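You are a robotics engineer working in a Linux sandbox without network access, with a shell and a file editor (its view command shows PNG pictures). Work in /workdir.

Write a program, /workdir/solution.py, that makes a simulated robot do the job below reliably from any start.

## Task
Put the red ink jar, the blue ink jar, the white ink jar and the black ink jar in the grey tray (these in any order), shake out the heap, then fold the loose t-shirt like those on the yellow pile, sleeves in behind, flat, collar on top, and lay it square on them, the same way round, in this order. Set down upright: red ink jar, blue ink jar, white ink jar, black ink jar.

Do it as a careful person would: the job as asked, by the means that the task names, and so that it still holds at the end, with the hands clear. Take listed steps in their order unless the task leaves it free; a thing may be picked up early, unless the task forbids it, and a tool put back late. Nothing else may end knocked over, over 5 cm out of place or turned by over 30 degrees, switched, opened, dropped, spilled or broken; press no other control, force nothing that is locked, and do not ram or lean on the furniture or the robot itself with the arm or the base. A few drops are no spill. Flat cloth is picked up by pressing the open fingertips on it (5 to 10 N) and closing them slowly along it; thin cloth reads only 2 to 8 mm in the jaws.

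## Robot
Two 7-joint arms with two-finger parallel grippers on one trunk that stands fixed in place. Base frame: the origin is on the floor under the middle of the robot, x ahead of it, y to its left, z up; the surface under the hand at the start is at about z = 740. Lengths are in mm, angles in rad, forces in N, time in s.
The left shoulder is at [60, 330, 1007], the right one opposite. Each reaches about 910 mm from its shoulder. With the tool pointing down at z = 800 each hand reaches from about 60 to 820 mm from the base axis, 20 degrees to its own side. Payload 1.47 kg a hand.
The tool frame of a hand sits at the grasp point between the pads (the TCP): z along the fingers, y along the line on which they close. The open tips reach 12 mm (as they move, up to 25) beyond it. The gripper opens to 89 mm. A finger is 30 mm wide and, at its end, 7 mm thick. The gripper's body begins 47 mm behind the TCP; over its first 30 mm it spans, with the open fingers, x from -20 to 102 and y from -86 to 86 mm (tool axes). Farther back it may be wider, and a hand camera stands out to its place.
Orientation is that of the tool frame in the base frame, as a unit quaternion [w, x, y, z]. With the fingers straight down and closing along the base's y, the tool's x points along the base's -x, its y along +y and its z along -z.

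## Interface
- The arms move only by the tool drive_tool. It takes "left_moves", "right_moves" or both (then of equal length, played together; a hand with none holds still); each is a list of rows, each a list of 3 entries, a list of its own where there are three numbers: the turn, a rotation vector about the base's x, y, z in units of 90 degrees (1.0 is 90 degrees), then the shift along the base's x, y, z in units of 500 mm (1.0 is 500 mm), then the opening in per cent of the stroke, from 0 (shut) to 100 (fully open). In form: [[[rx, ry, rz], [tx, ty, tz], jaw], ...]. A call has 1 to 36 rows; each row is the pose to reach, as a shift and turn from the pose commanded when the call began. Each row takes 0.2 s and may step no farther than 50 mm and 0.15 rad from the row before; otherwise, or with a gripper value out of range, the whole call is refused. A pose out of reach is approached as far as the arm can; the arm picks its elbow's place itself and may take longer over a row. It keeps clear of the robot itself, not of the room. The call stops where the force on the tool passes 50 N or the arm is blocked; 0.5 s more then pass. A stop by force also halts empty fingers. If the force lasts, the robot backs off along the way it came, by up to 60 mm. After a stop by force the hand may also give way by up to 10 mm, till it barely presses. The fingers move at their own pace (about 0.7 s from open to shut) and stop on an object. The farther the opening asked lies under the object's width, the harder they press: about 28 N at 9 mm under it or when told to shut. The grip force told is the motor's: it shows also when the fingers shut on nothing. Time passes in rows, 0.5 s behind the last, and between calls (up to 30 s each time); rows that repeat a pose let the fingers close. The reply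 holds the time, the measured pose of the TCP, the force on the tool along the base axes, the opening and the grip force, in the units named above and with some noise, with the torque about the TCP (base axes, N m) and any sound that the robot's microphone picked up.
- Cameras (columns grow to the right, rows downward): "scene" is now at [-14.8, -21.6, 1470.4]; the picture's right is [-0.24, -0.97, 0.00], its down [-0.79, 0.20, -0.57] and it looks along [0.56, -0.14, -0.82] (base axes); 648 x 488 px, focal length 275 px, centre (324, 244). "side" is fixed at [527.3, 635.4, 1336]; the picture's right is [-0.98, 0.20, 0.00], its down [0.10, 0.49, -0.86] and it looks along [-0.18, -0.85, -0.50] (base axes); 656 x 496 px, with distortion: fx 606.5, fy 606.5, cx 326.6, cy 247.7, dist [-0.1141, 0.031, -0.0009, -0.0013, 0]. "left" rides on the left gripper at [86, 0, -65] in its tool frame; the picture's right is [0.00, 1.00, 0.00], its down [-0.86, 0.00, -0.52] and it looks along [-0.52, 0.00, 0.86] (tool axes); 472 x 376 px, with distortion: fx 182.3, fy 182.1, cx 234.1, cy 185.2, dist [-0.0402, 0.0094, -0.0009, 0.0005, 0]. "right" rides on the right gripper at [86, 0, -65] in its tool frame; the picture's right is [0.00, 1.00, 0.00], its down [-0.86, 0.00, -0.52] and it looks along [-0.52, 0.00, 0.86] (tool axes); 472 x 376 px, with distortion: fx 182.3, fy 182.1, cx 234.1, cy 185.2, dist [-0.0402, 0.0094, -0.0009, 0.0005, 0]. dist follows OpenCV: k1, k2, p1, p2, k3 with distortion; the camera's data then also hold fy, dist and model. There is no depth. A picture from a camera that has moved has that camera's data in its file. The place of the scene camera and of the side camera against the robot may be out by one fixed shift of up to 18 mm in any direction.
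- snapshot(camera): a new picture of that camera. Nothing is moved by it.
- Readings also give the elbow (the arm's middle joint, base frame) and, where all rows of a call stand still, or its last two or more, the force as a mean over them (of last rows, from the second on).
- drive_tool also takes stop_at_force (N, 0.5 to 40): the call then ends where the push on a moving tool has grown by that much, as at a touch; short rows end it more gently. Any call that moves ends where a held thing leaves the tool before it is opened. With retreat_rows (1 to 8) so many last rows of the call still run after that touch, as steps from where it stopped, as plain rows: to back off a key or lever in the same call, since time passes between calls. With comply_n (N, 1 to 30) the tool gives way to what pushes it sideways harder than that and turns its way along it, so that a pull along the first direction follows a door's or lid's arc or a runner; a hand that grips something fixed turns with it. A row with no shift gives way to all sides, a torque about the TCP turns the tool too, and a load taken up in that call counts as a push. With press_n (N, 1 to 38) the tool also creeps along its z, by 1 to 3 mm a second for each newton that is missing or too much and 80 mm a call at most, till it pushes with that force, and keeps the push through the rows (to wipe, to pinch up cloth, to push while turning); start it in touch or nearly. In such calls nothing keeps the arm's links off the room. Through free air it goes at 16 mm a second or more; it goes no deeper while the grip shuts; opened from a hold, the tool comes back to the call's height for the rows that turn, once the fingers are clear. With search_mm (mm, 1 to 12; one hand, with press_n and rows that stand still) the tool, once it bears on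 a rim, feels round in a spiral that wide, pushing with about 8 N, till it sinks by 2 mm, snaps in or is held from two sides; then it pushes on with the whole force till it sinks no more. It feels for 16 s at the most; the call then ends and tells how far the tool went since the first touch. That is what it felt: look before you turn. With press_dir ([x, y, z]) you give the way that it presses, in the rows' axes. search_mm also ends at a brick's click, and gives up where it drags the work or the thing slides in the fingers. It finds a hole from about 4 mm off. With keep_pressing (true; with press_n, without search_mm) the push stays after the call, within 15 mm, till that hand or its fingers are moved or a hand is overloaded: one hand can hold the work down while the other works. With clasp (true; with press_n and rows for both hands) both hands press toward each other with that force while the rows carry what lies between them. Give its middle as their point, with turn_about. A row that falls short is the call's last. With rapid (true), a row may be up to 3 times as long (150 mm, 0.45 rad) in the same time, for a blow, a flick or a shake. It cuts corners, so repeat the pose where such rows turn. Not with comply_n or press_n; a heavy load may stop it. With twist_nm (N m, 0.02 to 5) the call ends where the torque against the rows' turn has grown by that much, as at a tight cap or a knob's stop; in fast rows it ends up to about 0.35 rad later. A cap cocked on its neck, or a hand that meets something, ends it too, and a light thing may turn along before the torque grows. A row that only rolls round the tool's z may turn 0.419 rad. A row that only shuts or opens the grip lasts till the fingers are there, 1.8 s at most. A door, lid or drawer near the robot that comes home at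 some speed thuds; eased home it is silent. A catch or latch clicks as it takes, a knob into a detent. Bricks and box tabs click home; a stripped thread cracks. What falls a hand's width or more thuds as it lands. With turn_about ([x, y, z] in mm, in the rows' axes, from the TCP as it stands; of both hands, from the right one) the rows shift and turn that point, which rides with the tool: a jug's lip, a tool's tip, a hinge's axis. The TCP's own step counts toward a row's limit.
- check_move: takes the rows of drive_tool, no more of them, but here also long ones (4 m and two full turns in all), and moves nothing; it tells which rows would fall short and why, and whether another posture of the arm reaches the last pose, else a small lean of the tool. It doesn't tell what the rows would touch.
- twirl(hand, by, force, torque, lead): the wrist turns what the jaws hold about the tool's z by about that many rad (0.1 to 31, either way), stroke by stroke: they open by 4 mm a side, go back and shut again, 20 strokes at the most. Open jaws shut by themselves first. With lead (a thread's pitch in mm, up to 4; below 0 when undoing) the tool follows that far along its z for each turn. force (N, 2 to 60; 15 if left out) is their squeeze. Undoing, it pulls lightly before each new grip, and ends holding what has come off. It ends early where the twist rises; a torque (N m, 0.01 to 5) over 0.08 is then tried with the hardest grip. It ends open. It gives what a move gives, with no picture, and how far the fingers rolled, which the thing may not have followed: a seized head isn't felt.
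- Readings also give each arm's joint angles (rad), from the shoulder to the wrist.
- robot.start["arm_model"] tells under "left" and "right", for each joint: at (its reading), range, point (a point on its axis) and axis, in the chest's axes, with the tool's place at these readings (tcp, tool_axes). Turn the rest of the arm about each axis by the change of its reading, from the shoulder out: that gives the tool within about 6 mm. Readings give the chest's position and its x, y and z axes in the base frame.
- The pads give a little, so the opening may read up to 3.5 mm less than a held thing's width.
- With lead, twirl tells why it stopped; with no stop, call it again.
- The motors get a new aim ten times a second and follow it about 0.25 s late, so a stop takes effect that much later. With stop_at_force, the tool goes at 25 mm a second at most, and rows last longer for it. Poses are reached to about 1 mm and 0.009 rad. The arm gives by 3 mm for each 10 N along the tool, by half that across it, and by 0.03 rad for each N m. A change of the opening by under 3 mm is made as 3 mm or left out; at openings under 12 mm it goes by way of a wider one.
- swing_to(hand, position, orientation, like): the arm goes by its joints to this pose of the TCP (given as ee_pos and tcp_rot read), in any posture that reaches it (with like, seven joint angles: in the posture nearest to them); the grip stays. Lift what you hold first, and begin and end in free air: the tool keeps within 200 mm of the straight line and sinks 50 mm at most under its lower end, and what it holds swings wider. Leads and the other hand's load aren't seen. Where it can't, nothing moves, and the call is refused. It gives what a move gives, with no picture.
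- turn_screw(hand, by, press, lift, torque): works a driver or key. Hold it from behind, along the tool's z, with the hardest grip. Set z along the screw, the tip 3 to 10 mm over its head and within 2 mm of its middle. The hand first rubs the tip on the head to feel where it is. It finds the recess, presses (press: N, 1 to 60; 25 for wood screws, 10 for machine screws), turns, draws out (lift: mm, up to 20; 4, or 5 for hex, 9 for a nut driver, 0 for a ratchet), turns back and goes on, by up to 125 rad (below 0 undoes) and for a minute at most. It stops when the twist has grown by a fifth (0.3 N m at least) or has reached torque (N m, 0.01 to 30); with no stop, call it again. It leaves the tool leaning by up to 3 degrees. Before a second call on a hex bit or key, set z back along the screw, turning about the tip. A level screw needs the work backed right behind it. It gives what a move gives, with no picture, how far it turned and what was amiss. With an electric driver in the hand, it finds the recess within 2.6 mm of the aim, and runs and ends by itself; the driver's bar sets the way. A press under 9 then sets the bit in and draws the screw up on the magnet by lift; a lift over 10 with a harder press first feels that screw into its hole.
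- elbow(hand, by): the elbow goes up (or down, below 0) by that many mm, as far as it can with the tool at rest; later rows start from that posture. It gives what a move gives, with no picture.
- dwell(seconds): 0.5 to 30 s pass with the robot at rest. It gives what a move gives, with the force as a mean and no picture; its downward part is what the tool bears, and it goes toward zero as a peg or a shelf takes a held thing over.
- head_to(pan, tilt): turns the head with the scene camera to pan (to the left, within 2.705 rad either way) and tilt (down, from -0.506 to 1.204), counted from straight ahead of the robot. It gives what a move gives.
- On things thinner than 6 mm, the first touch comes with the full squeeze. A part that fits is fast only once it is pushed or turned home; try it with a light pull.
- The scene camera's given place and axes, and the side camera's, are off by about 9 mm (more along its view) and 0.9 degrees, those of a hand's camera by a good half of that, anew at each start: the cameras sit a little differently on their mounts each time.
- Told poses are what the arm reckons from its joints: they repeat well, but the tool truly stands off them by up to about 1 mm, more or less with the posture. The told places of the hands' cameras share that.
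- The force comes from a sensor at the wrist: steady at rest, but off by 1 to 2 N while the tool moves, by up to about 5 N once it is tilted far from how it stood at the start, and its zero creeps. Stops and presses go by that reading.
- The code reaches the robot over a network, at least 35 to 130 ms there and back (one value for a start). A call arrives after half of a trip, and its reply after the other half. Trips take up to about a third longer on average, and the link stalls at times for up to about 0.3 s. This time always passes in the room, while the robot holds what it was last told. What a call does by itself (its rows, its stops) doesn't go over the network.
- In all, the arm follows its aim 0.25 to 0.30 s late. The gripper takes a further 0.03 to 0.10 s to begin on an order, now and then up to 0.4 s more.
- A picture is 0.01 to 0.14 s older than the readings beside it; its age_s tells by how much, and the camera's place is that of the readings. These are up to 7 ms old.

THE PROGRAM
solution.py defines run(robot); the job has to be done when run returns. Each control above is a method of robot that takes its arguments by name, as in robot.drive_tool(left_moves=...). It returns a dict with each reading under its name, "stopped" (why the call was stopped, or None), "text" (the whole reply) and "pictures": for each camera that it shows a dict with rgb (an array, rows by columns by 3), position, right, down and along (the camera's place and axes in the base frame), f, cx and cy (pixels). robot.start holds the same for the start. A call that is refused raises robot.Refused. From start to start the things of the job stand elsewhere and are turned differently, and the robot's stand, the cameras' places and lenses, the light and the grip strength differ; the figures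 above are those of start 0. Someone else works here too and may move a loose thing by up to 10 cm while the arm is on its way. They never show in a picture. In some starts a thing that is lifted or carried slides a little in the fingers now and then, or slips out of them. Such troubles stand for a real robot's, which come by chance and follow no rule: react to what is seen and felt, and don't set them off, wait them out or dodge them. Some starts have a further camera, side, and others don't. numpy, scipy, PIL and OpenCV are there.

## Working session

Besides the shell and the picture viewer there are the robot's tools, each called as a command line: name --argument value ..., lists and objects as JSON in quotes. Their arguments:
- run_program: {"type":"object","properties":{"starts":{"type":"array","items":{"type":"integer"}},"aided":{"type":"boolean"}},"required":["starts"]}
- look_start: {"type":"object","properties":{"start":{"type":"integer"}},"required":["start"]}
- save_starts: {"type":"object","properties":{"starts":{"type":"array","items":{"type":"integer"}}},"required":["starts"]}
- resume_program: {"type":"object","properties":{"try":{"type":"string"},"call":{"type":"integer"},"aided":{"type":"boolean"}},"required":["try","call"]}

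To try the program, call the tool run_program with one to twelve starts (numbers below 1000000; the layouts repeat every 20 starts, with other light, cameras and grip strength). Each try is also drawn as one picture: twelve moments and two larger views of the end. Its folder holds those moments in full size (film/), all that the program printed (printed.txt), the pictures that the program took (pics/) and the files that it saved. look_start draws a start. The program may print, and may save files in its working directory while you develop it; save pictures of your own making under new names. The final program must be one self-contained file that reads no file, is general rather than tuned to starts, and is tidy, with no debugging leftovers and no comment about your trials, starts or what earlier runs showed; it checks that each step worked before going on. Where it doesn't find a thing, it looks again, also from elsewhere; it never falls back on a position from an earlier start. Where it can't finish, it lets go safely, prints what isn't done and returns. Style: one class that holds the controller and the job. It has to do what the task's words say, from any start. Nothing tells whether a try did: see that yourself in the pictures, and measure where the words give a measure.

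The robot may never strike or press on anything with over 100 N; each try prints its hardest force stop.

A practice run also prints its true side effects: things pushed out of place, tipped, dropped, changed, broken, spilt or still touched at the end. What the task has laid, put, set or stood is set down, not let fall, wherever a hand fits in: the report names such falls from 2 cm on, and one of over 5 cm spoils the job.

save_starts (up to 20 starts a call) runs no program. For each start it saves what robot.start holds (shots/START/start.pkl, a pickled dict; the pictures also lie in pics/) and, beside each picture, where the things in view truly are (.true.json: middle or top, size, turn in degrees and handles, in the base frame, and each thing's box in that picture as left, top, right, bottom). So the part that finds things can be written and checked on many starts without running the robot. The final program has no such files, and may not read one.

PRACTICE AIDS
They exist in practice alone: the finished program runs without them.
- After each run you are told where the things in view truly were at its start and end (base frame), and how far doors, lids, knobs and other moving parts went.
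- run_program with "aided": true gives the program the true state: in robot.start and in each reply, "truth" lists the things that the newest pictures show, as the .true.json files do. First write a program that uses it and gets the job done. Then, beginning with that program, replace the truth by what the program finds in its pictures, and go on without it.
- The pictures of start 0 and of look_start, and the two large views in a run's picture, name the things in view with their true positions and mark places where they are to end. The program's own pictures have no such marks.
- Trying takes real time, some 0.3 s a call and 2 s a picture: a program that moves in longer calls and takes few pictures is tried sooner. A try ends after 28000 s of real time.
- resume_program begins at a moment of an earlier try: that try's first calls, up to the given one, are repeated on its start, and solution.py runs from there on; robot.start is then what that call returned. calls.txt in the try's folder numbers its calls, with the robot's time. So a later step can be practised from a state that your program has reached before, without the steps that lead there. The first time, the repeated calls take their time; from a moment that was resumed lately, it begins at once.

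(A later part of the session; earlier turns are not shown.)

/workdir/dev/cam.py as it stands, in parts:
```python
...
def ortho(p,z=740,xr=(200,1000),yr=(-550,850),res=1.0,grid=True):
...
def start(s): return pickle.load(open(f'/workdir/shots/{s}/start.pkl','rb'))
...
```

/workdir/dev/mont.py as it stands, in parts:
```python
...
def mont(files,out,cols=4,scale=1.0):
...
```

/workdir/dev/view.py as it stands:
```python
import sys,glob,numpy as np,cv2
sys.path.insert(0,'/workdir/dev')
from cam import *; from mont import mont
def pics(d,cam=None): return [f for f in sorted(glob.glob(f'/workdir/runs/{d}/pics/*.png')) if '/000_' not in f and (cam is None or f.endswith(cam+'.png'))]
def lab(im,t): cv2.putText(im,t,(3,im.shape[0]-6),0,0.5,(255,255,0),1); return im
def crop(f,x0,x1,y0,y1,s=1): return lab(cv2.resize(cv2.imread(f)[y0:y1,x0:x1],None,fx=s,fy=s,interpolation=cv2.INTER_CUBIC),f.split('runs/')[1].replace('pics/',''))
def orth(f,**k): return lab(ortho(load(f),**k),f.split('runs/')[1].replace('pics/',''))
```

```bash
cd /workdir; python - <<'E'
import sys; sys.path.insert(0,'dev')
from view import *
ims=[]
for s in (0,10,3,5):
    p=start(s)['pictures']['left']
    ims.append(lab(ortho(p,z=782,xr=(330,690),yr=(240,600),res=0.9),str(s)))
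for s in (0,1,3,10):
    p=start(s)['pictures']['right']
    ims.append(lab(ortho(p,z=800,xr=(300,680),yr=(-460,-80),res=0.95),str(s)))
for s in (0,1,3,10):
    ims.append(orth(pics(f'007_start{s}','scene')[0],xr=(250,750),yr=(-150,350),res=1.25))
mont(ims,'pics/m3.png',4)
E
```

```text
(no output)
```

View /workdir/pics/m3.png

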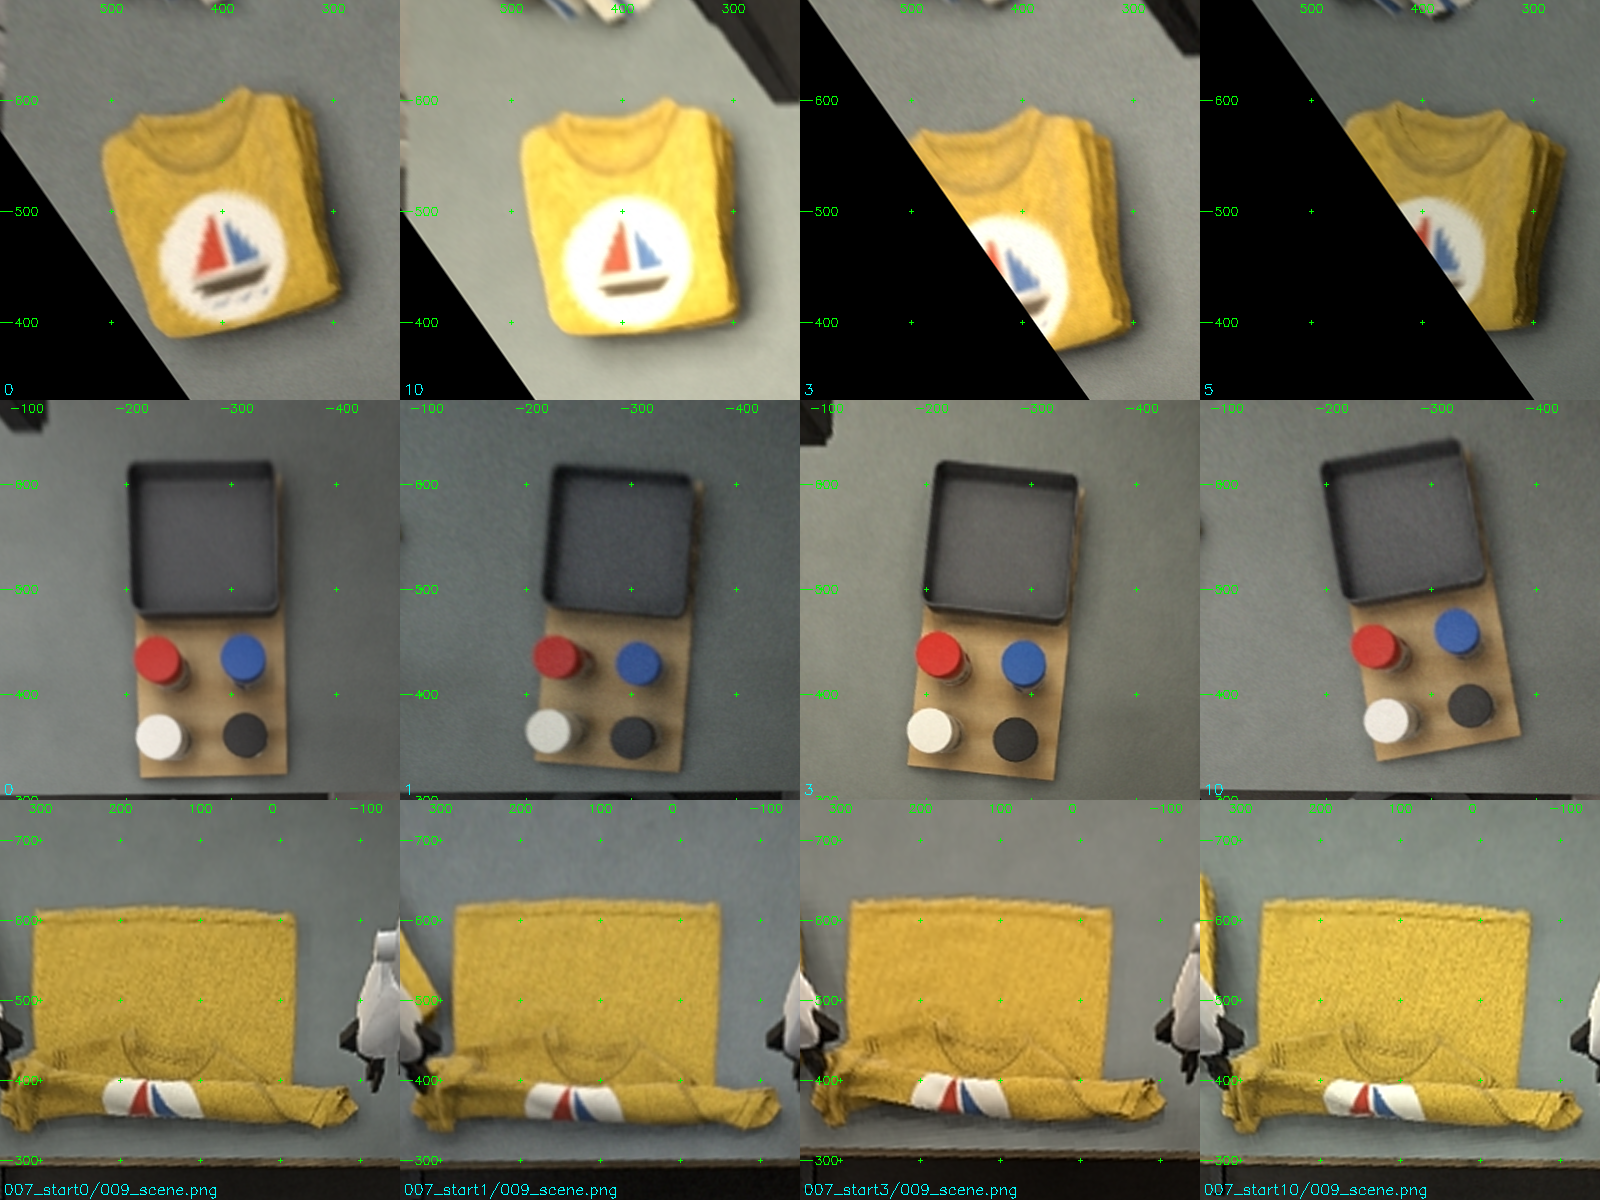

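```bash
mkdir -p /workdir/src; cd /workdir/src
cat > a_head.py <<'E'
"""Put four ink jars in the tray, shake out a t-shirt, fold it and lay it on the pile.

Lengths are in mm and angles in degrees, in the robot's base frame.  A pose is the
array [x, y, z, yaw, lean_x, lean_y, jaw]: the TCP, the turn about the vertical (at 180
the fingers close along y and the camera is on the far side), how far the fingers lean
from straight down toward +x and +y, and the opening.
"""
import cv2
import numpy as np
from scipy.optimize import least_squares
from scipy.spatial.transform import Rotation

HANDS = ("left", "right")
SIDE = {"left": 1, "right": -1}
TABLE_GUESS = 740.0
JAW_OPEN = 89.0
FAST = 140.0
PIXEL = 1.5

JAR_COLOURS = ("red", "blue", "white", "black")
JAR_RADIUS = 21.0
LID_HEIGHT = 60.0
TRAY_HALF = 75.0
TRAY_FLOOR = 13.0
TRAY_RIM = 34.0
SLOT_OFFSET = 35.0

HEM_WIDTH = (280.0, 350.0)
SHIRT_LENGTH = (400.0, 450.0)


class Job:
    """The controller of both arms, the perception and the steps of the job."""

    def __init__(self, robot):
        self.robot = robot
        self.state = dict(robot.start)
        self.aim = {hand: self.measured(hand, 0.0, JAW_OPEN) for hand in HANDS}
        self.table = dict.fromkeys(HANDS, TABLE_GUESS)
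        self.mount = {hand: np.zeros(6) for hand in HANDS}
        self.pile = None
        self.lane = 75.0

    # ------------------------------------------------------------------ geometry

    @staticmethod
    def unit(vector):
        return np.asarray(vector, float) / np.linalg.norm(vector)

    @staticmethod
    def heading(angle):
        return np.array([np.cos(np.radians(angle)), np.sin(np.radians(angle))])

    @staticmethod
    def bearing(vector):
        return np.degrees(np.arctan2(vector[1], vector[0]))

    @staticmethod
    def left_of(vector):
        return np.array([-vector[1], vector[0]])

    @staticmethod
    def orientation(yaw, lean_x, lean_y):
        lean = Rotation.from_rotvec([lean_y, -lean_x, 0], degrees=True)
        return lean * Rotation.from_euler("yz", [180, yaw], degrees=True)

    @staticmethod
    def tip_length(jaw):
        """How far the fingertips reach beyond the TCP at an opening."""
        return np.interp(jaw, [0, 15, 30, 45, 60, 75, 89], [25.2, 25.7, 25.4, 24.1, 21.4, 17.6, 12.7])

    def yaw_along(self, direction, near):
        """The yaw nearest to `near` at which the fingers close along a direction."""
        return near + (self.bearing(direction) - near + 180) % 180 - 90

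    @staticmethod
    def pose(x, y, z, yaw=180.0, lean=(0, 0), jaw=0.0):
        return np.array([x, y, z, yaw, *lean, jaw], float)

    def tips_at(self, hand, xy, height, yaw, lean=(0, 0), jaw=0.0):
        """The pose with the fingertips over xy and their lowest corner at a height over the table."""
        axes = self.orientation(yaw, *lean).as_matrix()
        reach = axes[:, 2] * self.tip_length(jaw)
        corner = abs(axes[2, 0]) * 13 + abs(axes[2, 1]) * (jaw / 2 + 5)
        return self.pose(*(xy - reach[:2]), self.table[hand] + height + corner - reach[2], yaw, lean, jaw)

    def shifted(self, hand, dx=0.0, dy=0.0, dz=0.0, jaw=None):
        pose = self.aim[hand] + [dx, dy, dz, 0, 0, 0, 0]
        if jaw is not None:
            pose[6] = jaw
        return pose

    # -------------------------------------------------------------------- motion

    def measured(self, hand, near_yaw, jaw):
        w, x, y, z = self.state[f"{hand}_tcp_rot"]
        turn = Rotation.from_quat([x, y, z, w])
        fingers = turn.apply([0, 0, 1])
        level = max(np.hypot(*fingers[:2]), 1e-9)
        lean = fingers[:2] / level * np.degrees(np.arctan2(level, -fingers[2]))
        yaw = -(self.orientation(0, *lean).inv() * turn).as_rotvec(degrees=True)[2]
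        return self.pose(*self.state[f"{hand}_ee_pos"], near_yaw + (yaw - near_yaw + 180) % 360 - 180, lean, jaw)

    def move(self, paths, step=45.0, **options):
        """Drive the hands together through their lists of poses; True if they got to the end."""
        rapid = step > 50
        turn_step = 22.0 if rapid else 7.5
        tracks = {hand: [self.aim[hand]] for hand in paths}
        for goals in zip(*paths.values()):
            legs = {hand: goal - tracks[hand][-1] for hand, goal in zip(paths, goals)}
            rows = max(max(np.linalg.norm(leg[:3]) / step, np.linalg.norm(leg[3:6]) / turn_step)
                       for leg in legs.values())
            rows = max(1, int(np.ceil(rows - 1e-6)))
            for hand, leg in legs.items():
                tracks[hand] += list(tracks[hand][-1] + np.outer(np.arange(1, rows + 1) / rows, leg))
        if rapid:
            options["rapid"] = True
        length = len(next(iter(tracks.values())))
        return all(self.play({hand: track[first:first + 36] for hand, track in tracks.items()}, options)
                   for first in range(1, length, 36))

    def play(self, tracks, options):
        moves = {}
        for hand, track in tracks.items():
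            undo = self.orientation(*self.aim[hand][3:6]).inv()
            moves[f"{hand}_moves"] = [[((self.orientation(*pose[3:6]) * undo).as_rotvec() / (np.pi / 2)).tolist(),
                                       ((pose[:3] - self.aim[hand][:3]) / 500).tolist(),
                                       float(np.clip(100 * pose[6] / JAW_OPEN, 0, 100))] for pose in track]
        self.state.update(self.robot.drive_tool(**moves, **options))
        now = {hand: self.measured(hand, (self.aim[hand][3] + track[-1][3]) / 2, track[-1][6])
               for hand, track in tracks.items()}
        arrived = not self.state["stopped"] and all(
            np.linalg.norm(now[hand][:3] - track[-1][:3]) < 9 and np.linalg.norm(now[hand][3:6] - track[-1][3:6]) < 6
            for hand, track in tracks.items())
        for hand, track in tracks.items():
            self.aim[hand] = track[-1].copy() if arrived else now[hand]
        return arrived

    def opening(self, hand):
        return self.state[f"{hand}_opening"]

    def holds_cloth(self, hands):
        return all(self.opening(hand) > 0.6 for hand in hands)

    def rest_pose(self, hand):
        return self.pose(430, 45 + SIDE[hand] * 295, self.table[hand] + 260, jaw=self.aim[hand][6])

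    def clear_path(self, hand, goal, height=120):
        """Two poses that take a hand up clear of the things on the table and then to a goal."""
        return [self.shifted(hand, dz=max(0, self.table[hand] + height - self.aim[hand][2])), goal]

    def park(self):
        return self.move({hand: self.clear_path(hand, self.rest_pose(hand)) for hand in HANDS}, FAST)

    def feel_table(self, spots):
        """Touch bare places of the table to learn its height as each arm reckons it."""
        self.move({hand: [self.tips_at(hand, xy, 150, 180), self.tips_at(hand, xy, 22, 180)]
                   for hand, xy in spots.items()}, FAST)
        for hand in spots:
            if not self.move({hand: [self.shifted(hand, dz=-50)]}, 3, stop_at_force=4):
                push = self.state[f"{hand}_ft_force"][2]
                self.table[hand] = self.aim[hand][2] - self.tip_length(0) + 0.1 * push
            self.move({hand: [self.shifted(hand, dz=40)]})

E
cat > b_vision.py <<'E'
    # -------------------------------------------------------------------- vision

    def snapshot(self, camera):
        reply = self.robot.snapshot(camera=camera)
        self.state.update(reply)
        return dict(reply["pictures"][camera], mount=self.mount.get(camera, np.zeros(6)))

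    def viewpoint(self, hand, xy, height, yaw=180.0, lean=(0, 0)):
        """The pose that has a hand's camera over xy at a height over the table."""
        offset = self.orientation(yaw, *lean).apply([86, 0, -65])
        return self.pose(*(np.array([*xy, self.table[hand] + height]) - offset), yaw, lean, JAW_OPEN)

    def look_from(self, hand, pose):
        """Take a picture from a pose, with the other hand out of the way."""
        self.move({each: self.clear_path(each, pose if each == hand else self.rest_pose(each)) for each in HANDS}, FAST)
        self.move({hand: [pose]})
        return self.snapshot(hand)

    @staticmethod
    def camera_frame(picture):
        """A camera's place and axes (as rows), with the correction of its mount."""
        axes = np.array([picture["right"], picture["down"], picture["along"]], float)
        shift, turn = picture["mount"][:3], picture["mount"][3:]
        return picture["position"] + shift @ axes, Rotation.from_rotvec(turn, degrees=True).as_matrix() @ axes

    def project(self, picture, points):
        place, axes = self.camera_frame(picture)
        local = (points - place) @ axes.T
        depth = np.maximum(local[..., 2], 1e-3)
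        x, y = np.clip(local[..., 0] / depth, -3, 3), np.clip(local[..., 1] / depth, -3, 3)
        k1, k2, p1, p2, k3 = picture.get("dist", np.zeros(5))
        r2 = x * x + y * y
        gain = 1 + r2 * (k1 + r2 * (k2 + r2 * k3))
        x, y = x * gain + 2 * p1 * x * y + p2 * (r2 + 2 * x * x), y * gain + p1 * (r2 + 2 * y * y) + 2 * p2 * x * y
        return np.stack([picture["f"] * x + picture["cx"], picture.get("fy", picture["f"]) * y + picture["cy"]], -1)

    def top_view(self, picture, z, centre, half):
        """Resample a picture on a level plane.  Returns the colours, where they are valid,
        and the base xy of each cell; columns run along x and rows along y."""
        ticks = np.arange(-half, half + PIXEL / 2, PIXEL)
        xy = np.stack(np.meshgrid(centre[0] + ticks, centre[1] + ticks), -1)
        pixels = self.project(picture, np.dstack([xy, np.full(xy.shape[:2], z)])).astype(np.float32)
        rows, columns = picture["rgb"].shape[:2]
        valid = (pixels >= 1).all(-1) & (pixels[..., 0] < columns - 2) & (pixels[..., 1] < rows - 2)
        rgb = cv2.remap(np.asarray(picture["rgb"], np.float32), pixels, None, cv2.INTER_LINEAR)
        return cv2.GaussianBlur(rgb, (0, 0), 0.8), valid, xy

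    @staticmethod
    def disc(radius):
        size = 2 * int(round(radius / PIXEL)) + 1
        return cv2.getStructuringElement(cv2.MORPH_ELLIPSE, (size, size))

    @staticmethod
    def colour_masks(rgb):
        """Where a view is yellow, red, blue, white or black, judged against the table's grey."""
        red, green, blue = np.moveaxis(rgb, -1, 0)
        high, low = rgb.max(-1), rgb.min(-1)
        greyish = (high - low < 0.28 * high) & (high > 45)
        grey = np.median(rgb[greyish].mean(-1)) if greyish.any() else 110.0
        return {
            "yellow": (green - blue > 0.43 * green + 4) & (green > 0.58 * red) & (red > 0.95 * green),
            "red": (red > 1.75 * green + 8) & (red > 1.6 * blue + 8),
            "blue": (blue > 1.55 * red + 10) & (blue > 1.15 * green),
            "white": (low > min(1.3 * grey, 215)) & (high - low < 0.25 * high),
            "black": (high < 0.66 * grey) & (high - low < 0.35 * high + 4),
        }

    def cloth_pieces(self, picture, z, centre, half, leave_out=None):
        """The pieces of yellow cloth in a picture, largest first, each with its outline and its print."""
        rgb, valid, xy = self.top_view(picture, z, centre, half)
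        masks = self.colour_masks(rgb)
        cloth = (masks["yellow"] & valid).astype(np.uint8)
        if leave_out is not None:
            cv2.fillConvexPoly(cloth, np.round((leave_out - xy[0, 0]) / PIXEL).astype(np.int32), 0)
        cloth = cv2.morphologyEx(cloth, cv2.MORPH_OPEN, self.disc(4))
        printed = (masks["white"] | masks["red"] | masks["blue"]) & valid
        printed &= cv2.morphologyEx(cloth, cv2.MORPH_CLOSE, self.disc(70)) > 0
        cloth = cv2.morphologyEx(cloth | printed, cv2.MORPH_CLOSE, self.disc(3))
        pieces = []
        for contour in cv2.findContours(cloth, cv2.RETR_EXTERNAL, cv2.CHAIN_APPROX_NONE)[0]:
            area = cv2.contourArea(contour, oriented=True) * PIXEL ** 2
            if abs(area) < 8000:
                continue
            inside = cv2.drawContours(np.zeros_like(cloth), [contour], 0, 1, cv2.FILLED) > 0
            cells = contour[::1 if area > 0 else -1, 0]
            piece = {"outline": xy[cells[:, 1], cells[:, 0]], "area": abs(area), "centre": xy[inside].mean(0),
                     "cut": not valid[cv2.dilate(inside.astype(np.uint8), self.disc(3)) > 0].all(),
                     "print": xy[inside & printed]}
            for colour in ("red", "blue"):
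                piece[colour] = xy[inside & masks[colour]]
            pieces.append(piece)
        return sorted(pieces, key=lambda piece: -piece["area"])

    @staticmethod
    def profile(outline, origin, along, across, first, last):
        """For stations every 5 mm along an axis: the station and the outline's least and greatest offset."""
        stations, offsets = (outline - origin) @ along, (outline - origin) @ across
        rows = []
        for station in np.arange(first, last + 1, 5.0):
            near = offsets[np.abs(stations - station) < 1.5]
            if len(near):
                rows.append([station, near.min(), near.max()])
        return np.array(rows).reshape(-1, 3).T

    @staticmethod
    def fit_line(stations, offsets):
        """Slope and intercept of a line, little swayed by outliers."""
        fit = least_squares(lambda line: line[0] * stations + line[1] - offsets, [0, np.median(offsets)],
                            loss="cauchy", f_scale=2.0)
        return fit.x

E
cat > c_jars.py <<'E'
    # ---------------------------------------------------------------------- jars

    def find_lids(self, picture, centre, half):
        """The places of the jars' lids in a picture, by colour."""
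        rgb, valid, xy = self.top_view(picture, self.table["right"] + LID_HEIGHT - 2, centre, half)
        masks = self.colour_masks(rgb)
        ticks = np.arange(-21, 22) * PIXEL
        radius = np.hypot(*np.meshgrid(ticks, ticks))
        core, ring = radius < JAR_RADIUS - 1, (radius > JAR_RADIUS + 2) & (radius < JAR_RADIUS + 10)
        kernel = (core / core.sum() - ring / ring.sum()).astype(np.float32)
        lids = {}
        for colour in JAR_COLOURS:
            score = cv2.filter2D((masks[colour] | ~valid).astype(np.float32), -1, kernel)
            score[cv2.erode(valid.astype(np.uint8), self.disc(JAR_RADIUS)) == 0] = 0
            score = cv2.GaussianBlur(score, (0, 0), 1.0)
            best = np.unravel_index(score.argmax(), score.shape)
            if score[best] > 0.6:
                lids[colour] = xy[best]
        return lids

    def find_tray(self, picture, centre, half):
        """The middle and the turn of the tray: a square rim that is darker than what lies round it."""
        rgb, valid, xy = self.top_view(picture, self.table["right"] + TRAY_RIM, centre, half)
        light = np.log(rgb.max(-1) + 15)
        ticks = np.arange(-76, 77) * PIXEL
        cells = np.stack(np.meshgrid(ticks, ticks), -1)
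        seen = cv2.erode(valid.astype(np.uint8), self.disc(TRAY_HALF + 10), borderValue=0) > 0

        def match(angle):
            sides = []
            for quarter in range(4):
                outward = self.heading(angle + 90 * quarter)
                depth = cells @ outward - TRAY_HALF
                band = np.abs(cells @ self.left_of(outward)) < TRAY_HALF - 15
                kernel = band * depth * np.exp(-depth ** 2 / 18)
                sides.append(cv2.filter2D(light, -1, (2 * kernel / np.abs(kernel).sum()).astype(np.float32)))
            score = (np.min(sides, 0) + np.mean(np.minimum(sides, 0.5), 0)) * seen / 2
            best = np.unravel_index(score.argmax(), score.shape)
            return score[best], angle, best

        rough = max(map(match, range(-45, 45, 6)))[1]
        score, angle, best = max(map(match, (rough - 2, rough, rough + 2)))
        return {"centre": xy[best], "angle": angle} if score > 0.15 else None

    def survey_jars(self, around):
        """Look down on the tray and the jars, from further places while some are not seen."""
        lids, tray = {}, None
        for offset in ((0, 0), (-70, 60), (40, 150), (120, -30), (0, 300)):
            spot = around + offset
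            picture = self.look_from("right", self.viewpoint("right", spot + [60, 0], 340, lean=(12, 0)))
            lids = {**self.find_lids(picture, spot, 260), **lids}
            tray = tray or self.find_tray(picture, spot, 260)
            if tray and len(lids) == len(JAR_COLOURS):
                break
        return lids, tray

    def in_tray(self, xy, tray):
        ahead = self.heading(tray["angle"])
        offset = xy - tray["centre"]
        return max(abs(offset @ ahead), abs(offset @ self.left_of(ahead))) < TRAY_HALF - JAR_RADIUS + 6

    def free_slots(self, tray, lids):
        """The corners of the tray that have room for a jar, each kept as far as may be from the jars there."""
        ahead = self.heading(tray["angle"])
        aside = self.left_of(ahead)
        slots = [tray["centre"] + SLOT_OFFSET * (a * ahead + b * aside) for a in (1, -1) for b in (1, -1)]
        return [slot for slot in slots
                if all(np.linalg.norm(slot - xy) > 2 * JAR_RADIUS + 8 for xy in lids.values() if self.in_tray(xy, tray))]

    def grasp_yaw(self, neighbours):
        """The yaw at which the open fingers keep farthest from neighbours, given as offsets from the jar."""
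        def room(yaw):
            across, closing = self.heading(yaw), self.heading(yaw + 90)
            gaps = [np.hypot(max(abs(offset @ across) - 15, 0), max(abs(offset @ closing) - 48, 0)) - JAR_RADIUS
                    for offset in neighbours]
            return min(gaps + [22]) - 0.01 * abs(yaw - 180)
        return max(range(110, 251, 5), key=room)

    def carry_jar(self, colour, lids, slot):
        """Take a jar by its top, carry it low to a slot of the tray and set it down by touch."""
        hand, xy = "right", lids[colour]
        others = [place for name, place in lids.items() if name != colour]
        yaw = self.grasp_yaw([place - end for place in others for end in (xy, slot)])
        grip = TRAY_RIM + 1
        self.move({hand: [self.tips_at(hand, xy, LID_HEIGHT + 45, yaw, jaw=66)] * 2}, FAST)
        seen = self.find_lids(self.snapshot(hand), xy, 60).get(colour)
        if seen is None or np.linalg.norm(seen - xy) > 15:
            return False
        xy = seen
        down = [self.tips_at(hand, xy, height, yaw, jaw=66) for height in (LID_HEIGHT + 12, grip + 3)]
        if not self.move({hand: down}, 20):
            return False
        self.move({hand: [self.shifted(hand, jaw=2 * JAR_RADIUS - 12)]})
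        if abs(self.opening(hand) - 2 * JAR_RADIUS) > 7:
            self.move({hand: [self.shifted(hand, jaw=66)]})
            return False
        way = slot - xy
        in_the_way = any(np.linalg.norm(xy + way * np.clip((place - xy) @ way / (way @ way), 0, 1) - place) < 52
                         for place in others)
        lift = LID_HEIGHT + 10 if in_the_way else TRAY_RIM + 2
        path = [self.shifted(hand, dz=lift), self.shifted(hand, *way, lift), self.shifted(hand, *way, 16)]
        carried = self.move({hand: path}, 30) and self.opening(hand) > 2 * JAR_RADIUS - 7
        if self.opening(hand) > 2 * JAR_RADIUS - 7:
            self.move({hand: [self.shifted(hand, dz=self.tips_at(hand, slot, grip - 12, yaw)[2] - self.aim[hand][2])]},
                      3, stop_at_force=3)
        self.move({hand: [self.shifted(hand, jaw=58)]})
        self.move({hand: [self.shifted(hand, dz=45)]})
        return carried

    def put_jars_in_tray(self):
        around = np.array([490.0, -250.0])
        for _ in range(12):
            lids, tray = self.survey_jars(around)
            if tray is None:
                return False
            waiting = [colour for colour, xy in lids.items() if not self.in_tray(xy, tray)]
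            slots = self.free_slots(tray, lids)
            if not waiting or not slots:
                return not waiting and len(lids) == len(JAR_COLOURS)
            around = np.mean([tray["centre"], *lids.values()], 0)
            colour = min(waiting, key=lambda name: np.linalg.norm(lids[name] - tray["centre"]))
            outward = self.unit(tray["centre"] - np.mean([lids[name] for name in waiting], 0))
            farthest = max(slot @ outward for slot in slots)
            slot = min((slot for slot in slots if slot @ outward > farthest - 35),
                       key=lambda slot: np.linalg.norm(slot - lids[colour]))
            self.carry_jar(colour, lids, slot)
        return False

E
cat > d_pile.py <<'E'
    # ---------------------------------------------------------------------- pile

    @staticmethod
    def shows_print(piece):
        return min(len(piece["red"]), len(piece["blue"])) * PIXEL ** 2 > 150

    def find_pile(self):
        """The rough place of the pile: the piece of cloth that shows the most of a print."""
        for spot in ((520, 330), (520, 120), (680, 400), (420, 500)):
            picture = self.look_from("left", self.viewpoint("left", np.add(spot, [60, 0]), 420, lean=(10, 0)))
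            pieces = [piece for piece in self.cloth_pieces(picture, self.table["left"] + 35, spot, 400)
                      if self.shows_print(piece) and not piece["cut"]]
            if pieces:
                return max(pieces, key=lambda piece: len(piece["print"]))["centre"]
        return None

    def calibrate(self, centre):
        """Correct the left camera's mount from several views of the sails on the pile's print.
        Returns the height of the print, or None where the views do not agree."""
        self.mount["left"] = np.zeros(6)
        z = self.table["left"] + 35
        pictures, pixels, marks = [], [], None
        for yaw, offset, height in ((90, (0, -70), 250), (120, (110, -10), 330), (180, (40, -150), 300),
                                    (260, (-120, 60), 270), (200, (60, 130), 330)):
            picture = self.look_from("left", self.viewpoint("left", centre + offset, height, yaw))
            pieces = [piece for piece in self.cloth_pieces(picture, z, centre, 170) if self.shows_print(piece)]
            if pieces:
                marks = np.array([[*pieces[0][colour].mean(0), z] for colour in ("red", "blue")])
                pictures.append(picture)
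                pixels.append(self.project(picture, marks))
        if len(pictures) < 4:
            return None

        def misfit(values):
            mount, points = values[:6], np.c_[values[6:10].reshape(2, 2), [values[10]] * 2]
            errors = [self.project(dict(picture, mount=mount), points) - seen for picture, seen in zip(pictures, pixels)]
            return np.r_[np.ravel(errors) / 0.25, mount / [4, 4, 4, 0.4, 0.4, 0.4]]

        fit = least_squares(misfit, np.r_[np.zeros(6), marks[:, :2].ravel(), z])
        if np.abs(fit.fun).max() > 6:
            return None
        self.mount["left"] = fit.x[:6]
        return fit.x[10]

    def rectangle(self, piece, ahead):
        """The rectangle of a folded shirt whose collar lies roughly toward `ahead`."""
        outline, centre = piece["outline"], piece["centre"]
        stations, right, left = self.profile(outline, centre, ahead, self.left_of(ahead), -75, 65)
        across, near, _ = self.profile(outline, centre, self.left_of(ahead), ahead, -60, 60)
        slope = np.mean([self.fit_line(stations, right)[0], self.fit_line(stations, left)[0],
                         -self.fit_line(across, near)[0]])
        ahead = self.unit(ahead + slope * self.left_of(ahead))
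        aside = self.left_of(ahead)
        _, right, left = np.median(self.profile(outline, centre, ahead, aside, -75, 65), 1)
        _, near, far = self.profile(outline, centre, aside, ahead, -70, 70)
        near, far = np.median(near), np.percentile(far, 85)
        return {"centre": centre + aside * (left + right) / 2 + ahead * (near + far) / 2, "ahead": ahead,
                "width": left - right, "length": far - near}

    def folded_shirt(self, centre, z):
        """Look straight down on a folded shirt that shows its print, and measure it."""
        for offset in ((25, 0), (-20, 40), (70, -40)):
            picture = self.look_from("left", self.viewpoint("left", centre + offset, 330, lean=(12, 0)))
            pieces = [piece for piece in self.cloth_pieces(picture, z, centre, 250)
                      if self.shows_print(piece) and not piece["cut"]]
            if pieces:
                piece = min(pieces, key=lambda piece: np.linalg.norm(piece["centre"] - centre))
                ahead = self.heading(self.bearing(piece["red"].mean(0) - piece["blue"].mean(0)) - 90)
                return dict(piece, **self.rectangle(piece, self.rectangle(piece, ahead)["ahead"]))
        return None

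    def measure_pile(self):
        for _ in range(3):
            centre = self.find_pile()
            top = None if centre is None else self.calibrate(centre)
            self.pile = None if top is None else self.folded_shirt(centre, top - 8)
            if self.pile:
                self.pile["top"] = top
                return True
        return False

    def pile_footprint(self, margin):
        ahead = self.pile["ahead"] * (self.pile["length"] / 2 + margin)
        aside = self.left_of(self.pile["ahead"]) * (self.pile["width"] / 2 + margin)
        return self.pile["centre"] + np.array([ahead + aside, ahead - aside, -ahead - aside, aside - ahead])

E
cat > e_shake.py <<'E'
    # --------------------------------------------------------- handling of cloth

    def pinch(self, grasps, jaw=36.0, height=0.0, over=70.0):
        """Press the open fingertips on cloth and close them.  A grasp is the spot where they meet,
        the yaw, the lean, and the side from which one finger sweeps in while the other stays."""
        approach, close = {}, {}
        for hand, (spot, yaw, lean, sweep) in grasps.items():
            start = spot + sweep * jaw / 2
            approach[hand] = [self.tips_at(hand, start, z, yaw, lean, jaw) for z in (over, height + 14)]
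            close[hand] = ([self.tips_at(hand, start, z, yaw, lean, jaw) for z in (height + 7, height, height)]
                           + [self.tips_at(hand, spot, height, yaw, lean)] * 3)
        if self.move(approach, FAST) and self.move(close) and self.holds_cloth(grasps):
            return True
        self.let_go(dict.fromkeys(grasps, np.zeros(2)))
        return False

    def edge_grasp(self, edge, outward, near_yaw, lean=(0, 0), bite=18.0):
        return edge - outward * bite, self.yaw_along(outward, near_yaw), lean, outward

    def let_go(self, ways, jaw=30.0):
        """Open the fingers and draw each hand away to the side on which the cloth's edge is to fall."""
        paths = {}
        for hand, way in ways.items():
            opened = self.shifted(hand, *(way * jaw / 2), 2, jaw)
            away = self.shifted(hand, *(way * (jaw / 2 + 14)), 25, jaw)
            paths[hand] = [opened, opened, away, away + [0, 0, 45, 0, 0, 0, 0]]
        self.move(paths)

    def look_at_shirt(self, z=3.0):
        """The loose shirt as seen from above, or None."""
        for offset in ((0, 0), (70, 0), (-50, -90), (40, 110)):
            spot = np.array([590, self.lane]) + offset
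            picture = self.look_from("left", self.viewpoint("left", spot, 440, lean=(10, 0)))
            pieces = self.cloth_pieces(picture, self.table["left"] + z, spot - [50, 0], 400, self.pile_footprint(14))
            if pieces and not pieces[0]["cut"]:
                return pieces[0]
        return None

    # --------------------------------------------------------------- shaking out

    def corners(self, outline):
        """Indices of the convex corners of an outline that runs counter-clockwise."""
        before = np.roll(outline, 24, 0) - outline
        after = np.roll(outline, -24, 0) - outline
        angle = (self.bearing(before.T) - self.bearing(after.T)) % 360
        sharpest = np.min([np.roll(angle, shift) for shift in range(-14, 15)], 0)
        return np.flatnonzero((angle == sharpest) & (angle < 130))

    def find_hem(self, shirt):
        """The hem's two corners, counter-clockwise, if it lies free: a straight edge between square corners."""
        outline = shirt["outline"]
        corners = self.corners(outline)
        best, hem = 1.0, None
        for first in corners:
            rolled = np.roll(outline, -first, 0)
            for last in (corners - first) % len(outline):
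                chord = rolled[last] - rolled[0]
                if not HEM_WIDTH[0] < np.linalg.norm(chord) < HEM_WIDTH[1]:
                    continue
                inward = self.left_of(self.unit(chord))
                bow = np.abs((rolled[:last] - rolled[0]) @ inward).max()
                sides = (rolled[-40] - rolled[0], rolled[(last + 40) % len(rolled)] - rolled[last])
                skew = max(np.degrees(np.arccos(np.clip(self.unit(side) @ inward, -1, 1))) for side in sides)
                if max(bow / 28, skew / 35) < best:
                    best, hem = max(bow / 28, skew / 35), (rolled[0], rolled[last])
        return hem

    def flat_frame(self, shirt, hem):
        """The frame of a shirt that lies open: the hem's middle, the way to the collar and its size; else None."""
        origin = np.mean(hem, 0)
        along = self.left_of(self.unit(hem[1] - hem[0]))
        stations, low, high = self.profile(shirt["outline"], origin, along, -self.left_of(along), 15, 200)
        if len(stations) < 35:
            return None
        slope, offset = self.fit_line(stations, (low + high) / 2)
        origin, along = origin - offset * self.left_of(along), self.unit(along - slope * self.left_of(along))
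        frame = {"origin": origin, "along": along, "across": -self.left_of(along), "half": np.median(high - low) / 2}
        frame["length"] = ((shirt["outline"] - origin) @ along).max()
        _, low, high = self.profile(shirt["outline"], origin, along, frame["across"], 15, frame["length"] - 80)
        whole = min(-low.max(), high.min()) > frame["half"] - 16 and 2 * frame["half"] > HEM_WIDTH[0] + 25
        return frame if whole and SHIRT_LENGTH[0] < frame["length"] < SHIRT_LENGTH[1] else None

    def between_hands(self, x, z, half, lean=0.0, y=None):
        """Poses of both hands that hold an edge level across the lane."""
        y = self.lane if y is None else y
        return {hand: self.pose(x, y + SIDE[hand] * half, self.table[hand] + z, self.aim[hand][3], (lean, 0))
                for hand in HANDS}

    def sweep(self, stages, step):
        return self.move({hand: [stage[hand] for stage in stages] for hand in HANDS}, step)

    def spread_by_ends(self, shirt):
        """Take the two ends of the heap, stretch and shake the shirt between them, and lay it down."""
        hull = cv2.convexHull(shirt["outline"].astype(np.float32))[:, 0].astype(float)
        spans = np.linalg.norm(hull[:, None] - hull, axis=-1)
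        ends = sorted(hull[list(np.unravel_index(spans.argmax(), spans.shape))], key=lambda xy: -xy[1])
        outward = self.unit(ends[0] - ends[1])
        grasps = {hand: self.edge_grasp(end, SIDE[hand] * outward, 180, bite=38) for hand, end in zip(HANDS, ends)}
        if not self.pinch(grasps, jaw=45, height=3, over=130):
            return False
        half = max(spans.max() / 2 - 30, 110)
        raised = {hand: self.pose(560, self.lane + SIDE[hand] * half, self.table[hand] + 300, 180, (10, 0))
                  for hand in HANDS}
        self.sweep([raised], 80)
        self.sweep([self.between_hands(560, 300, 260, 10)], 5) if False else self.move(
            {hand: [self.shifted(hand, dy=SIDE[hand] * (260 - half))] for hand in HANDS}, 5, stop_at_force=4)
        half = (self.aim["left"][1] - self.aim["right"][1]) / 2 - 5
        high, low = self.between_hands(650, 390, half, 25), self.between_hands(650, 330, half, 25)
        lay = [self.between_hands(640 - 40 * i, 340 - 43.3 * i, half, 25 - 25 * i / 6) for i in range(7)]
        self.sweep([high, high, low, high, high] + lay + [self.between_hands(x, z, half) for x, z in ((375, 57), (350, 35))], 80)
        self.let_go({hand: np.array([0, SIDE[hand]]) for hand in HANDS})
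        return True

    def take_hem(self, hem, left_first):
        """Pinch the hem's corners, with yaws that square up when the hem comes to lie across the lane."""
        corners = dict(zip(HANDS, hem if left_first else hem[::-1]))
        line = self.unit(corners["left"] - corners["right"])
        outward = -self.left_of(self.unit(hem[1] - hem[0]))
        turn = self.bearing(line) - 90
        turn = (turn + 180) % 360 - 180
        grasps = {}
        for hand, corner in corners.items():
            square = 180 - 90 * SIDE[hand] if abs(turn) < 25 else 180 - 90 * np.sign(turn)
            grasps[hand] = self.edge_grasp(corner - SIDE[hand] * line * 14, outward, square + turn)
        return self.pinch(grasps), turn

    def shake_by_hem(self, hem, left_first):
        """Hang the shirt from its hem and shake it.  Lay it face down, or turn it where it faces the robot."""
        taken, turn = self.take_hem(hem, left_first)
        if not taken:
            return
        half = np.linalg.norm(hem[1] - hem[0]) / 2 - 13
        middle = np.mean(hem, 0)
        yaws = {hand: self.aim[hand][3] for hand in HANDS}
        self.sweep([self.hem_poses(middle + (np.array([500, self.lane]) - middle) * part, 30 + 200 * part, half,
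                                   turn * (1 - part), {hand: yaws[hand] - turn for hand in HANDS})
                    for part in (0.25, 0.5, 0.75, 1)], 90)
        high, low = self.between_hands(400, 490, half, 10), self.between_hands(400, 450, half, 10)
        self.sweep([high, low, high, high], 90)
        if self.holds_cloth(HANDS) and self.faces_robot():
            self.turn_hem(half)
            return
        stations = [(377, 480), (353, 470), (330, 460), (330, 460), (340, 442), (350, 425), (385, 397)]
        stations += [(420 + 270 * i / 7, 370 - 295 * i / 7) for i in range(8)] + [(712, 53), (735, 32)]
        self.sweep([self.between_hands(x, z, half, 10) for x, z in stations], 90)
        self.let_go(dict.fromkeys(HANDS, np.array([1.0, 0])))

    def hem_poses(self, middle, z, half, turn, yaws):
        """Poses of both hands on a hem that is turned by an angle from lying across the lane."""
        line = self.heading(90 + turn)
        return {hand: self.pose(*(middle + SIDE[hand] * half * line), self.table[hand] + z, yaws[hand] + turn)
                for hand in HANDS}

    def faces_robot(self):
        """Whether the head's camera sees the print on the shirt that hangs between the hands."""
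        picture = self.snapshot("scene")
        x, z = self.aim["left"][0], self.aim["left"][2]
        ys, zs = np.meshgrid(self.lane + np.arange(-100, 100, 2.0), z - np.arange(180, 420, 2.0))
        pixels = self.project(picture, np.dstack([np.full_like(ys, x), ys, zs])).astype(np.float32)
        masks = self.colour_masks(cv2.remap(np.asarray(picture["rgb"], np.float32), pixels, None, cv2.INTER_LINEAR))
        return masks["red"].sum() + masks["blue"].sum() > 40

    def turn_hem(self, half):
        """Lay the hem down lengthwise, so that the hands can take it the other way round."""
        yaws = {hand: self.aim[hand][3] for hand in HANDS}
        stages = [self.hem_poses(np.array([470, self.lane + 30]), 330, half, 0, yaws)]
        for part in np.arange(1, 7) / 6:
            middle = np.array([540, self.lane + 40 - (self.lane + 45) * part ** 1.5])
            stages.append(self.hem_poses(middle, 230 - 198 * part, half, -90 * part, yaws))
        self.sweep(stages, 80)
        self.let_go(dict.fromkeys(HANDS, np.array([0, -1.0])))

    def shake_out(self):
        """Work the heap until the shirt lies open, face down and collar toward the robot; returns its frame."""
        for _ in range(8):
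            shirt = self.look_at_shirt()
            if shirt is None:
                return None
            hem = self.find_hem(shirt)
            if hem is None:
                self.spread_by_ends(shirt)
                continue
            frame = self.flat_frame(shirt, hem)
            if frame and not self.shows_print(shirt) and frame["along"][0] < -0.97:
                return shirt, frame
            line = self.unit(hem[0] - hem[1])
            self.shake_by_hem(hem, line[1] > 0 if abs(line[1]) > 0.3 else line[0] < 0)
        return None

E
cat > f_fold.py <<'E'
    # ------------------------------------------------------------------- folding

    @staticmethod
    def place(frame, across, along):
        return frame["origin"] + across * frame["across"] + along * frame["along"]

    def arc(self, hand, start, end, lean, rise, rows, peak=0.75):
        """Poses that carry pinched cloth over a fold, low enough to leave it slack."""
        yaw, first_lean = self.aim[hand][3], self.aim[hand][4:6]
        radius = np.linalg.norm(end - start) / 2
        poses = []
        for part in np.arange(1, rows + 1) / rows:
            done = (part + np.sin(np.pi * part / 2) ** 2) / 2
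            poses.append(self.tips_at(hand, start + (end - start) * done, peak * radius * np.sin(np.pi * part) + rise * part,
                                      yaw, first_lean + (lean - first_lean) * done))
        return poses

    def fold_side(self, shirt, frame, side, crease):
        """Fold one side in with its sleeve: the left hand has the hem's corner, the right one the sleeve."""
        outward = side * frame["across"]
        stations, _, reach = self.profile(shirt["outline"], frame["origin"], frame["along"], outward, 15, 370)
        corner = np.median(reach[stations < 40])
        tip = reach[stations > 250].max()
        sleeve = np.median(stations[(stations > 250) & (reach > tip - 6)])
        hem_lean = -frame["along"] * (8 if side > 0 else 22)
        grasps = {"left": self.edge_grasp(self.place(frame, side * corner, 18), outward, 180, hem_lean)}
        if side < 0:
            grasps["right"] = self.edge_grasp(self.place(frame, side * tip, sleeve), outward, 180)
        else:
            grasps["right"] = (self.place(frame, side * (tip - 14), sleeve), self.yaw_along(frame["along"], 270),
                               outward * 28, np.zeros(2))
        if not self.pinch(grasps):
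            return False
        paths = {}
        for hand, (spot, _, lean, _) in grasps.items():
            end = spot - 2 * outward * ((spot - frame["origin"]) @ outward - crease)
            paths[hand] = self.arc(hand, spot, end, np.asarray(lean) + outward * self.P.get('flip', 0) * (not (side > 0 and hand == 'right')), 6, 8)
        folded = self.move(paths) and self.holds_cloth(HANDS)
        self.let_go(dict.fromkeys(HANDS, -outward))
        return folded

    def refit(self, shirt, frame, side):
        """The frame again after a fold, from the hem and the side that is still open."""
        stations, _, reach = self.profile(shirt["outline"], frame["origin"], frame["along"], side * frame["across"], 25, 200)
        slope, offset = self.fit_line(stations, side * (reach - frame["half"]))
        along = self.unit(frame["along"] + slope * frame["across"])
        frame = dict(frame, origin=self.place(frame, offset, 0), along=along, across=-self.left_of(along))
        hem = np.median(self.profile(shirt["outline"], frame["origin"], side * frame["across"], along, 0, 130)[1])
        return dict(frame, origin=self.place(frame, 0, hem))

    def strip_frame(self, shirt, frame):
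        """The frame of the strip that is left when both sides are folded in."""
        stations, low, high = self.profile(shirt["outline"], frame["origin"], frame["along"], frame["across"], 20, 380)
        slope, offset = self.fit_line(stations, (low + high) / 2)
        along = self.unit(frame["along"] + slope * frame["across"])
        frame = dict(frame, origin=self.place(frame, offset, 0), along=along, across=-self.left_of(along),
                     half=np.median(high - low) / 2, spread=np.ptp(low) + np.ptp(high))
        _, hem, collar = self.profile(shirt["outline"], frame["origin"], frame["across"], along, -70, 70)
        return dict(frame, origin=self.place(frame, 0, np.median(hem)), length=np.percentile(collar, 85) - np.median(hem))

    def fold_in_half(self, shirt, frame):
        """Take the shoulders and carry them over to the hem, so that the collar comes to lie on top."""
        inset = frame["half"] - 20
        bite = self.P.get('hbite', 22)
        crease = frame["length"] - self.length - 3
        grasps = {}
        for hand in HANDS:
            across = SIDE[hand] * inset
            shoulder = np.median(self.profile(shirt["outline"], frame["origin"], frame["across"], frame["along"], across - 10, across + 10)[2])
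            grasps[hand] = self.edge_grasp(self.place(frame, across, shoulder), frame["along"], 180 + 90 * SIDE[hand], bite=bite)
        if not self.pinch(grasps, jaw=42, height=2):
            return False
        paths = {}
        for hand, (spot, *_) in grasps.items():
            end = spot - 2 * frame["along"] * ((spot - frame["origin"]) @ frame["along"] - crease)
            paths[hand] = self.arc(hand, spot, end, -frame["along"] * self.P.get('hlean', 25), 12, 12)
        folded = self.move(paths) and self.holds_cloth(HANDS)
        self.let_go(dict.fromkeys(HANDS, -frame["along"]), 35)
        return folded

    def lay_on_pile(self, packet):
        """Hang the folded shirt from the middle of its fold and draw it onto the pile, collar first."""
        hand, pile = "left", self.pile
        bite, pick, drop = self.P.get('cbite', 28), self.P.get('pick', 0), self.P.get('drop', 45)
        fold = packet["centre"] - packet["ahead"] * packet["length"] / 2
        grasp = self.edge_grasp(fold, -packet["ahead"], 90, packet["ahead"] * pick, bite)
        if not self.pinch({hand: grasp}, jaw=bite + 22, height=1):
            return False
        hang = packet["length"] - bite
        ahead = pile["ahead"]
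        yaw = self.yaw_along(ahead, 90)
        top = pile["top"] - self.table[hand]
        near = pile["centre"] - ahead * (packet["length"] / 2 - bite)
        far = near + ahead * hang
        lift = [self.tips_at(hand, grasp[0] + packet["ahead"] * hang * 0.5 * part, (hang + top + 25) * part, grasp[1], grasp[2])
                for part in (0.1, 0.3, 0.65, 1)]
        over = self.tips_at(hand, far, hang + top + 25, yaw, ahead * 15)
        self.move({hand: lift + [over, over]})
        self.shot('hang')
        lay = []
        for part in np.arange(0, 11) / 10:
            bulge = 0.3 * part * (1 - part)
            lay.append(self.tips_at(hand, far - ahead * hang * (part + bulge), top + 4 + hang * (1 - part + bulge), yaw,
                                    ahead * (15 + (drop - 15) * part)))
        self.move({hand: lay})
        jaw = self.opening(hand) + 14
        opened = self.tips_at(hand, near + ahead * 5, top + 3, yaw, ahead * drop, jaw)
        back = self.tips_at(hand, near - ahead * (bite + 15), top + 6, yaw, ahead * drop, jaw)
        self.move({hand: [opened, opened, (opened + back) / 2, back, back + [*(-15 * ahead), 40, 0, 0, 0, 0]]})
        return True

E
cat > ../dev/x.py <<'E'
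    def run(self):
        P = self.P
        self.state.update(self.robot.head_to(pan=0.1, tilt=0.85))
        self.park()
        self.feel_table({'left': np.array([350., 230]), 'right': np.array([350., -40])})
        self.log('table', self.table)
        self.log('jars', self.put_jars_in_tray())
        self.log('pile', self.measure_pile(), self.mount['left'].round(2), self.brief(self.pile), self.tr('folded yellow t-shirt'))
        self.length = P.get('len', 215)
        shirt, frame = self.shake_out()
        self.log('flat', self.brief(frame), self.tr())
        crease = P.get('crease', 93)
        for side in (-1, 1):
            for _ in range(2):
                ok = self.fold_side(shirt, frame, side, crease)
                shirt = self.look_at_shirt(6)
                frame = self.refit(shirt, frame, 1) if side < 0 or not ok else self.strip_frame(shirt, frame)
                self.log('side', side, ok, self.brief(frame), self.tr())
                if ok: break
        ok = self.fold_in_half(shirt, frame)
        packet = self.folded_shirt(self.place(frame, 0, 100), self.table['left'] + 12)
        self.log('half', ok, self.brief(packet), self.tr())
        ok = self.lay_on_pile(packet)
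        res = self.folded_shirt(self.pile['centre'], self.pile['top'] + 10)
        self.log('laid', ok, self.brief(res), self.tr())
        self.snapshot('side'); self.park()
E
cat > ../dev/hook.py <<'E'

import time, traceback
LOG = open('log.txt', 'w')
IDS={(408, -345): 0, (468, -407): 1, (432, -324): 2, (428, -320): 3, (353, -299): 4, (393, -345): 5, (446, -400): 6, (425, -429): 7, (431, -424): 8, (425, -476): 9, (463, -398): 10, (485, -378): 11, (415, -372): 12, (456, -426): 13, (412, -423): 14, (429, -416): 15, (407, -400): 16, (401, -409): 17, (461, -427): 18, (376, -270): 19}
class Dev(Job):
    def __init__(self, robot):
        self.t0 = time.time(); self.truth = {}; self.calls = 0
        super().__init__(robot)
        p = robot.start['right_ee_pos']
        self.k = min(IDS.items(), key=lambda kv: np.hypot(kv[0][0]-p[0], kv[0][1]-p[1]))[1]
        self.P = PARAMS.get(self.k, {})
    def log(self, *a): print(f"[{self.state['time_s']:.1f} w{time.time()-self.t0:.0f}]", *a, file=LOG, flush=True)
    def brief(self, d): return None if d is None else {k: np.round(v, 3 if k in ('ahead','along') else 1).tolist() for k, v in d.items() if np.size(v) <= 2 and k not in ('across','cut','red','blue','print')}
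    def tr(self, name='yellow t-shirt'):
        t = self.truth.get(name); return t and {k: v for k, v in t.items() if k not in ('name', 'box')}
    def shot(self, what): self.snapshot('scene'); self.snapshot('side'); self.log(what, self.tr())
    def snapshot(self, camera):
        p = super().snapshot(camera)
        for t in self.state.get('truth', []): self.truth[t['name']] = t
        return p
    def play(self, tracks, options):
        import sys
        ok = super().play(tracks, options)
        f = sys._getframe(1); names = []
        while f and len(names) < 2:
            if f.f_code.co_name not in ('move', '<genexpr>', 'sweep'): names.append(f.f_code.co_name)
            f = f.f_back
        if not ok or names[0] not in ('look_from',):
            self.log('   ', '<'.join(names), 'ok' if ok else 'SHORT', *[f"| {h[0].upper()} {self.measured(h, self.aim[h][3], 0)[:6].round().astype(int).tolist()} F{np.round(self.state[h+'_ft_force'],1).tolist()} o{self.state[h+'_opening']} g{self.state[h+'_grip_force']}" + ('' if ok else f" want {t[-1][:6].round().astype(int).tolist()}") for h, t in tracks.items()], (self.state['stopped'] or '')[:150], '' if ok or self.state['stopped'] else self.state['text'][:300].replace('\n', ' '))
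        return ok
    def find_lids(self, picture, centre, half):
        l = super().find_lids(picture, centre, half)
        self.log('  lids err', {c: (xy - self.truth[c+' ink jar']['centre'][:2]).round().tolist() if c+' ink jar' in self.truth else xy.round().tolist() for c, xy in l.items()})
        return l
    def find_tray(self, picture, centre, half):
        t = super().find_tray(picture, centre, half)
        self.log('  tray', self.brief(t), self.tr('grey tray') and (self.tr('grey tray')['centre'], self.tr('grey tray')['yaw']))
        return t
    def find_hem(self, shirt):
        h = super().find_hem(shirt)
        self.log('  hem', h and np.round(h).tolist(), self.brief(shirt), self.tr())
        return h
def run(robot):
    try: Dev(robot).run()
    except Exception: print(traceback.format_exc()[-900:]); print(traceback.format_exc(), file=LOG, flush=True)
E
cat > ../dev/params.py <<'E'

PARAMS = {0: {}, 1: dict(flip=25), 2: dict(pick=30), 3: dict(flip=25, pick=20, cbite=35), 5: dict(hlean=35, drop=30), 8: dict(flip=25, hbite=16, drop=55, cbite=20), 4: {}, 6: dict(flip=25, pick=40, drop=50)}
E
cat > ../dev/build.sh <<'E'
cd /workdir; cat src/[a-f]_*.py dev/x.py dev/params.py dev/hook.py > solution.py; python -m py_compile solution.py
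E
cd ..; sed -i 's/self.sweep(\[self.between_hands(560, 300, 260, 10)\], 5) if False else self.move($/self.move(/' src/e_shake.py; sh dev/build.sh
```

```text
(no output)
```

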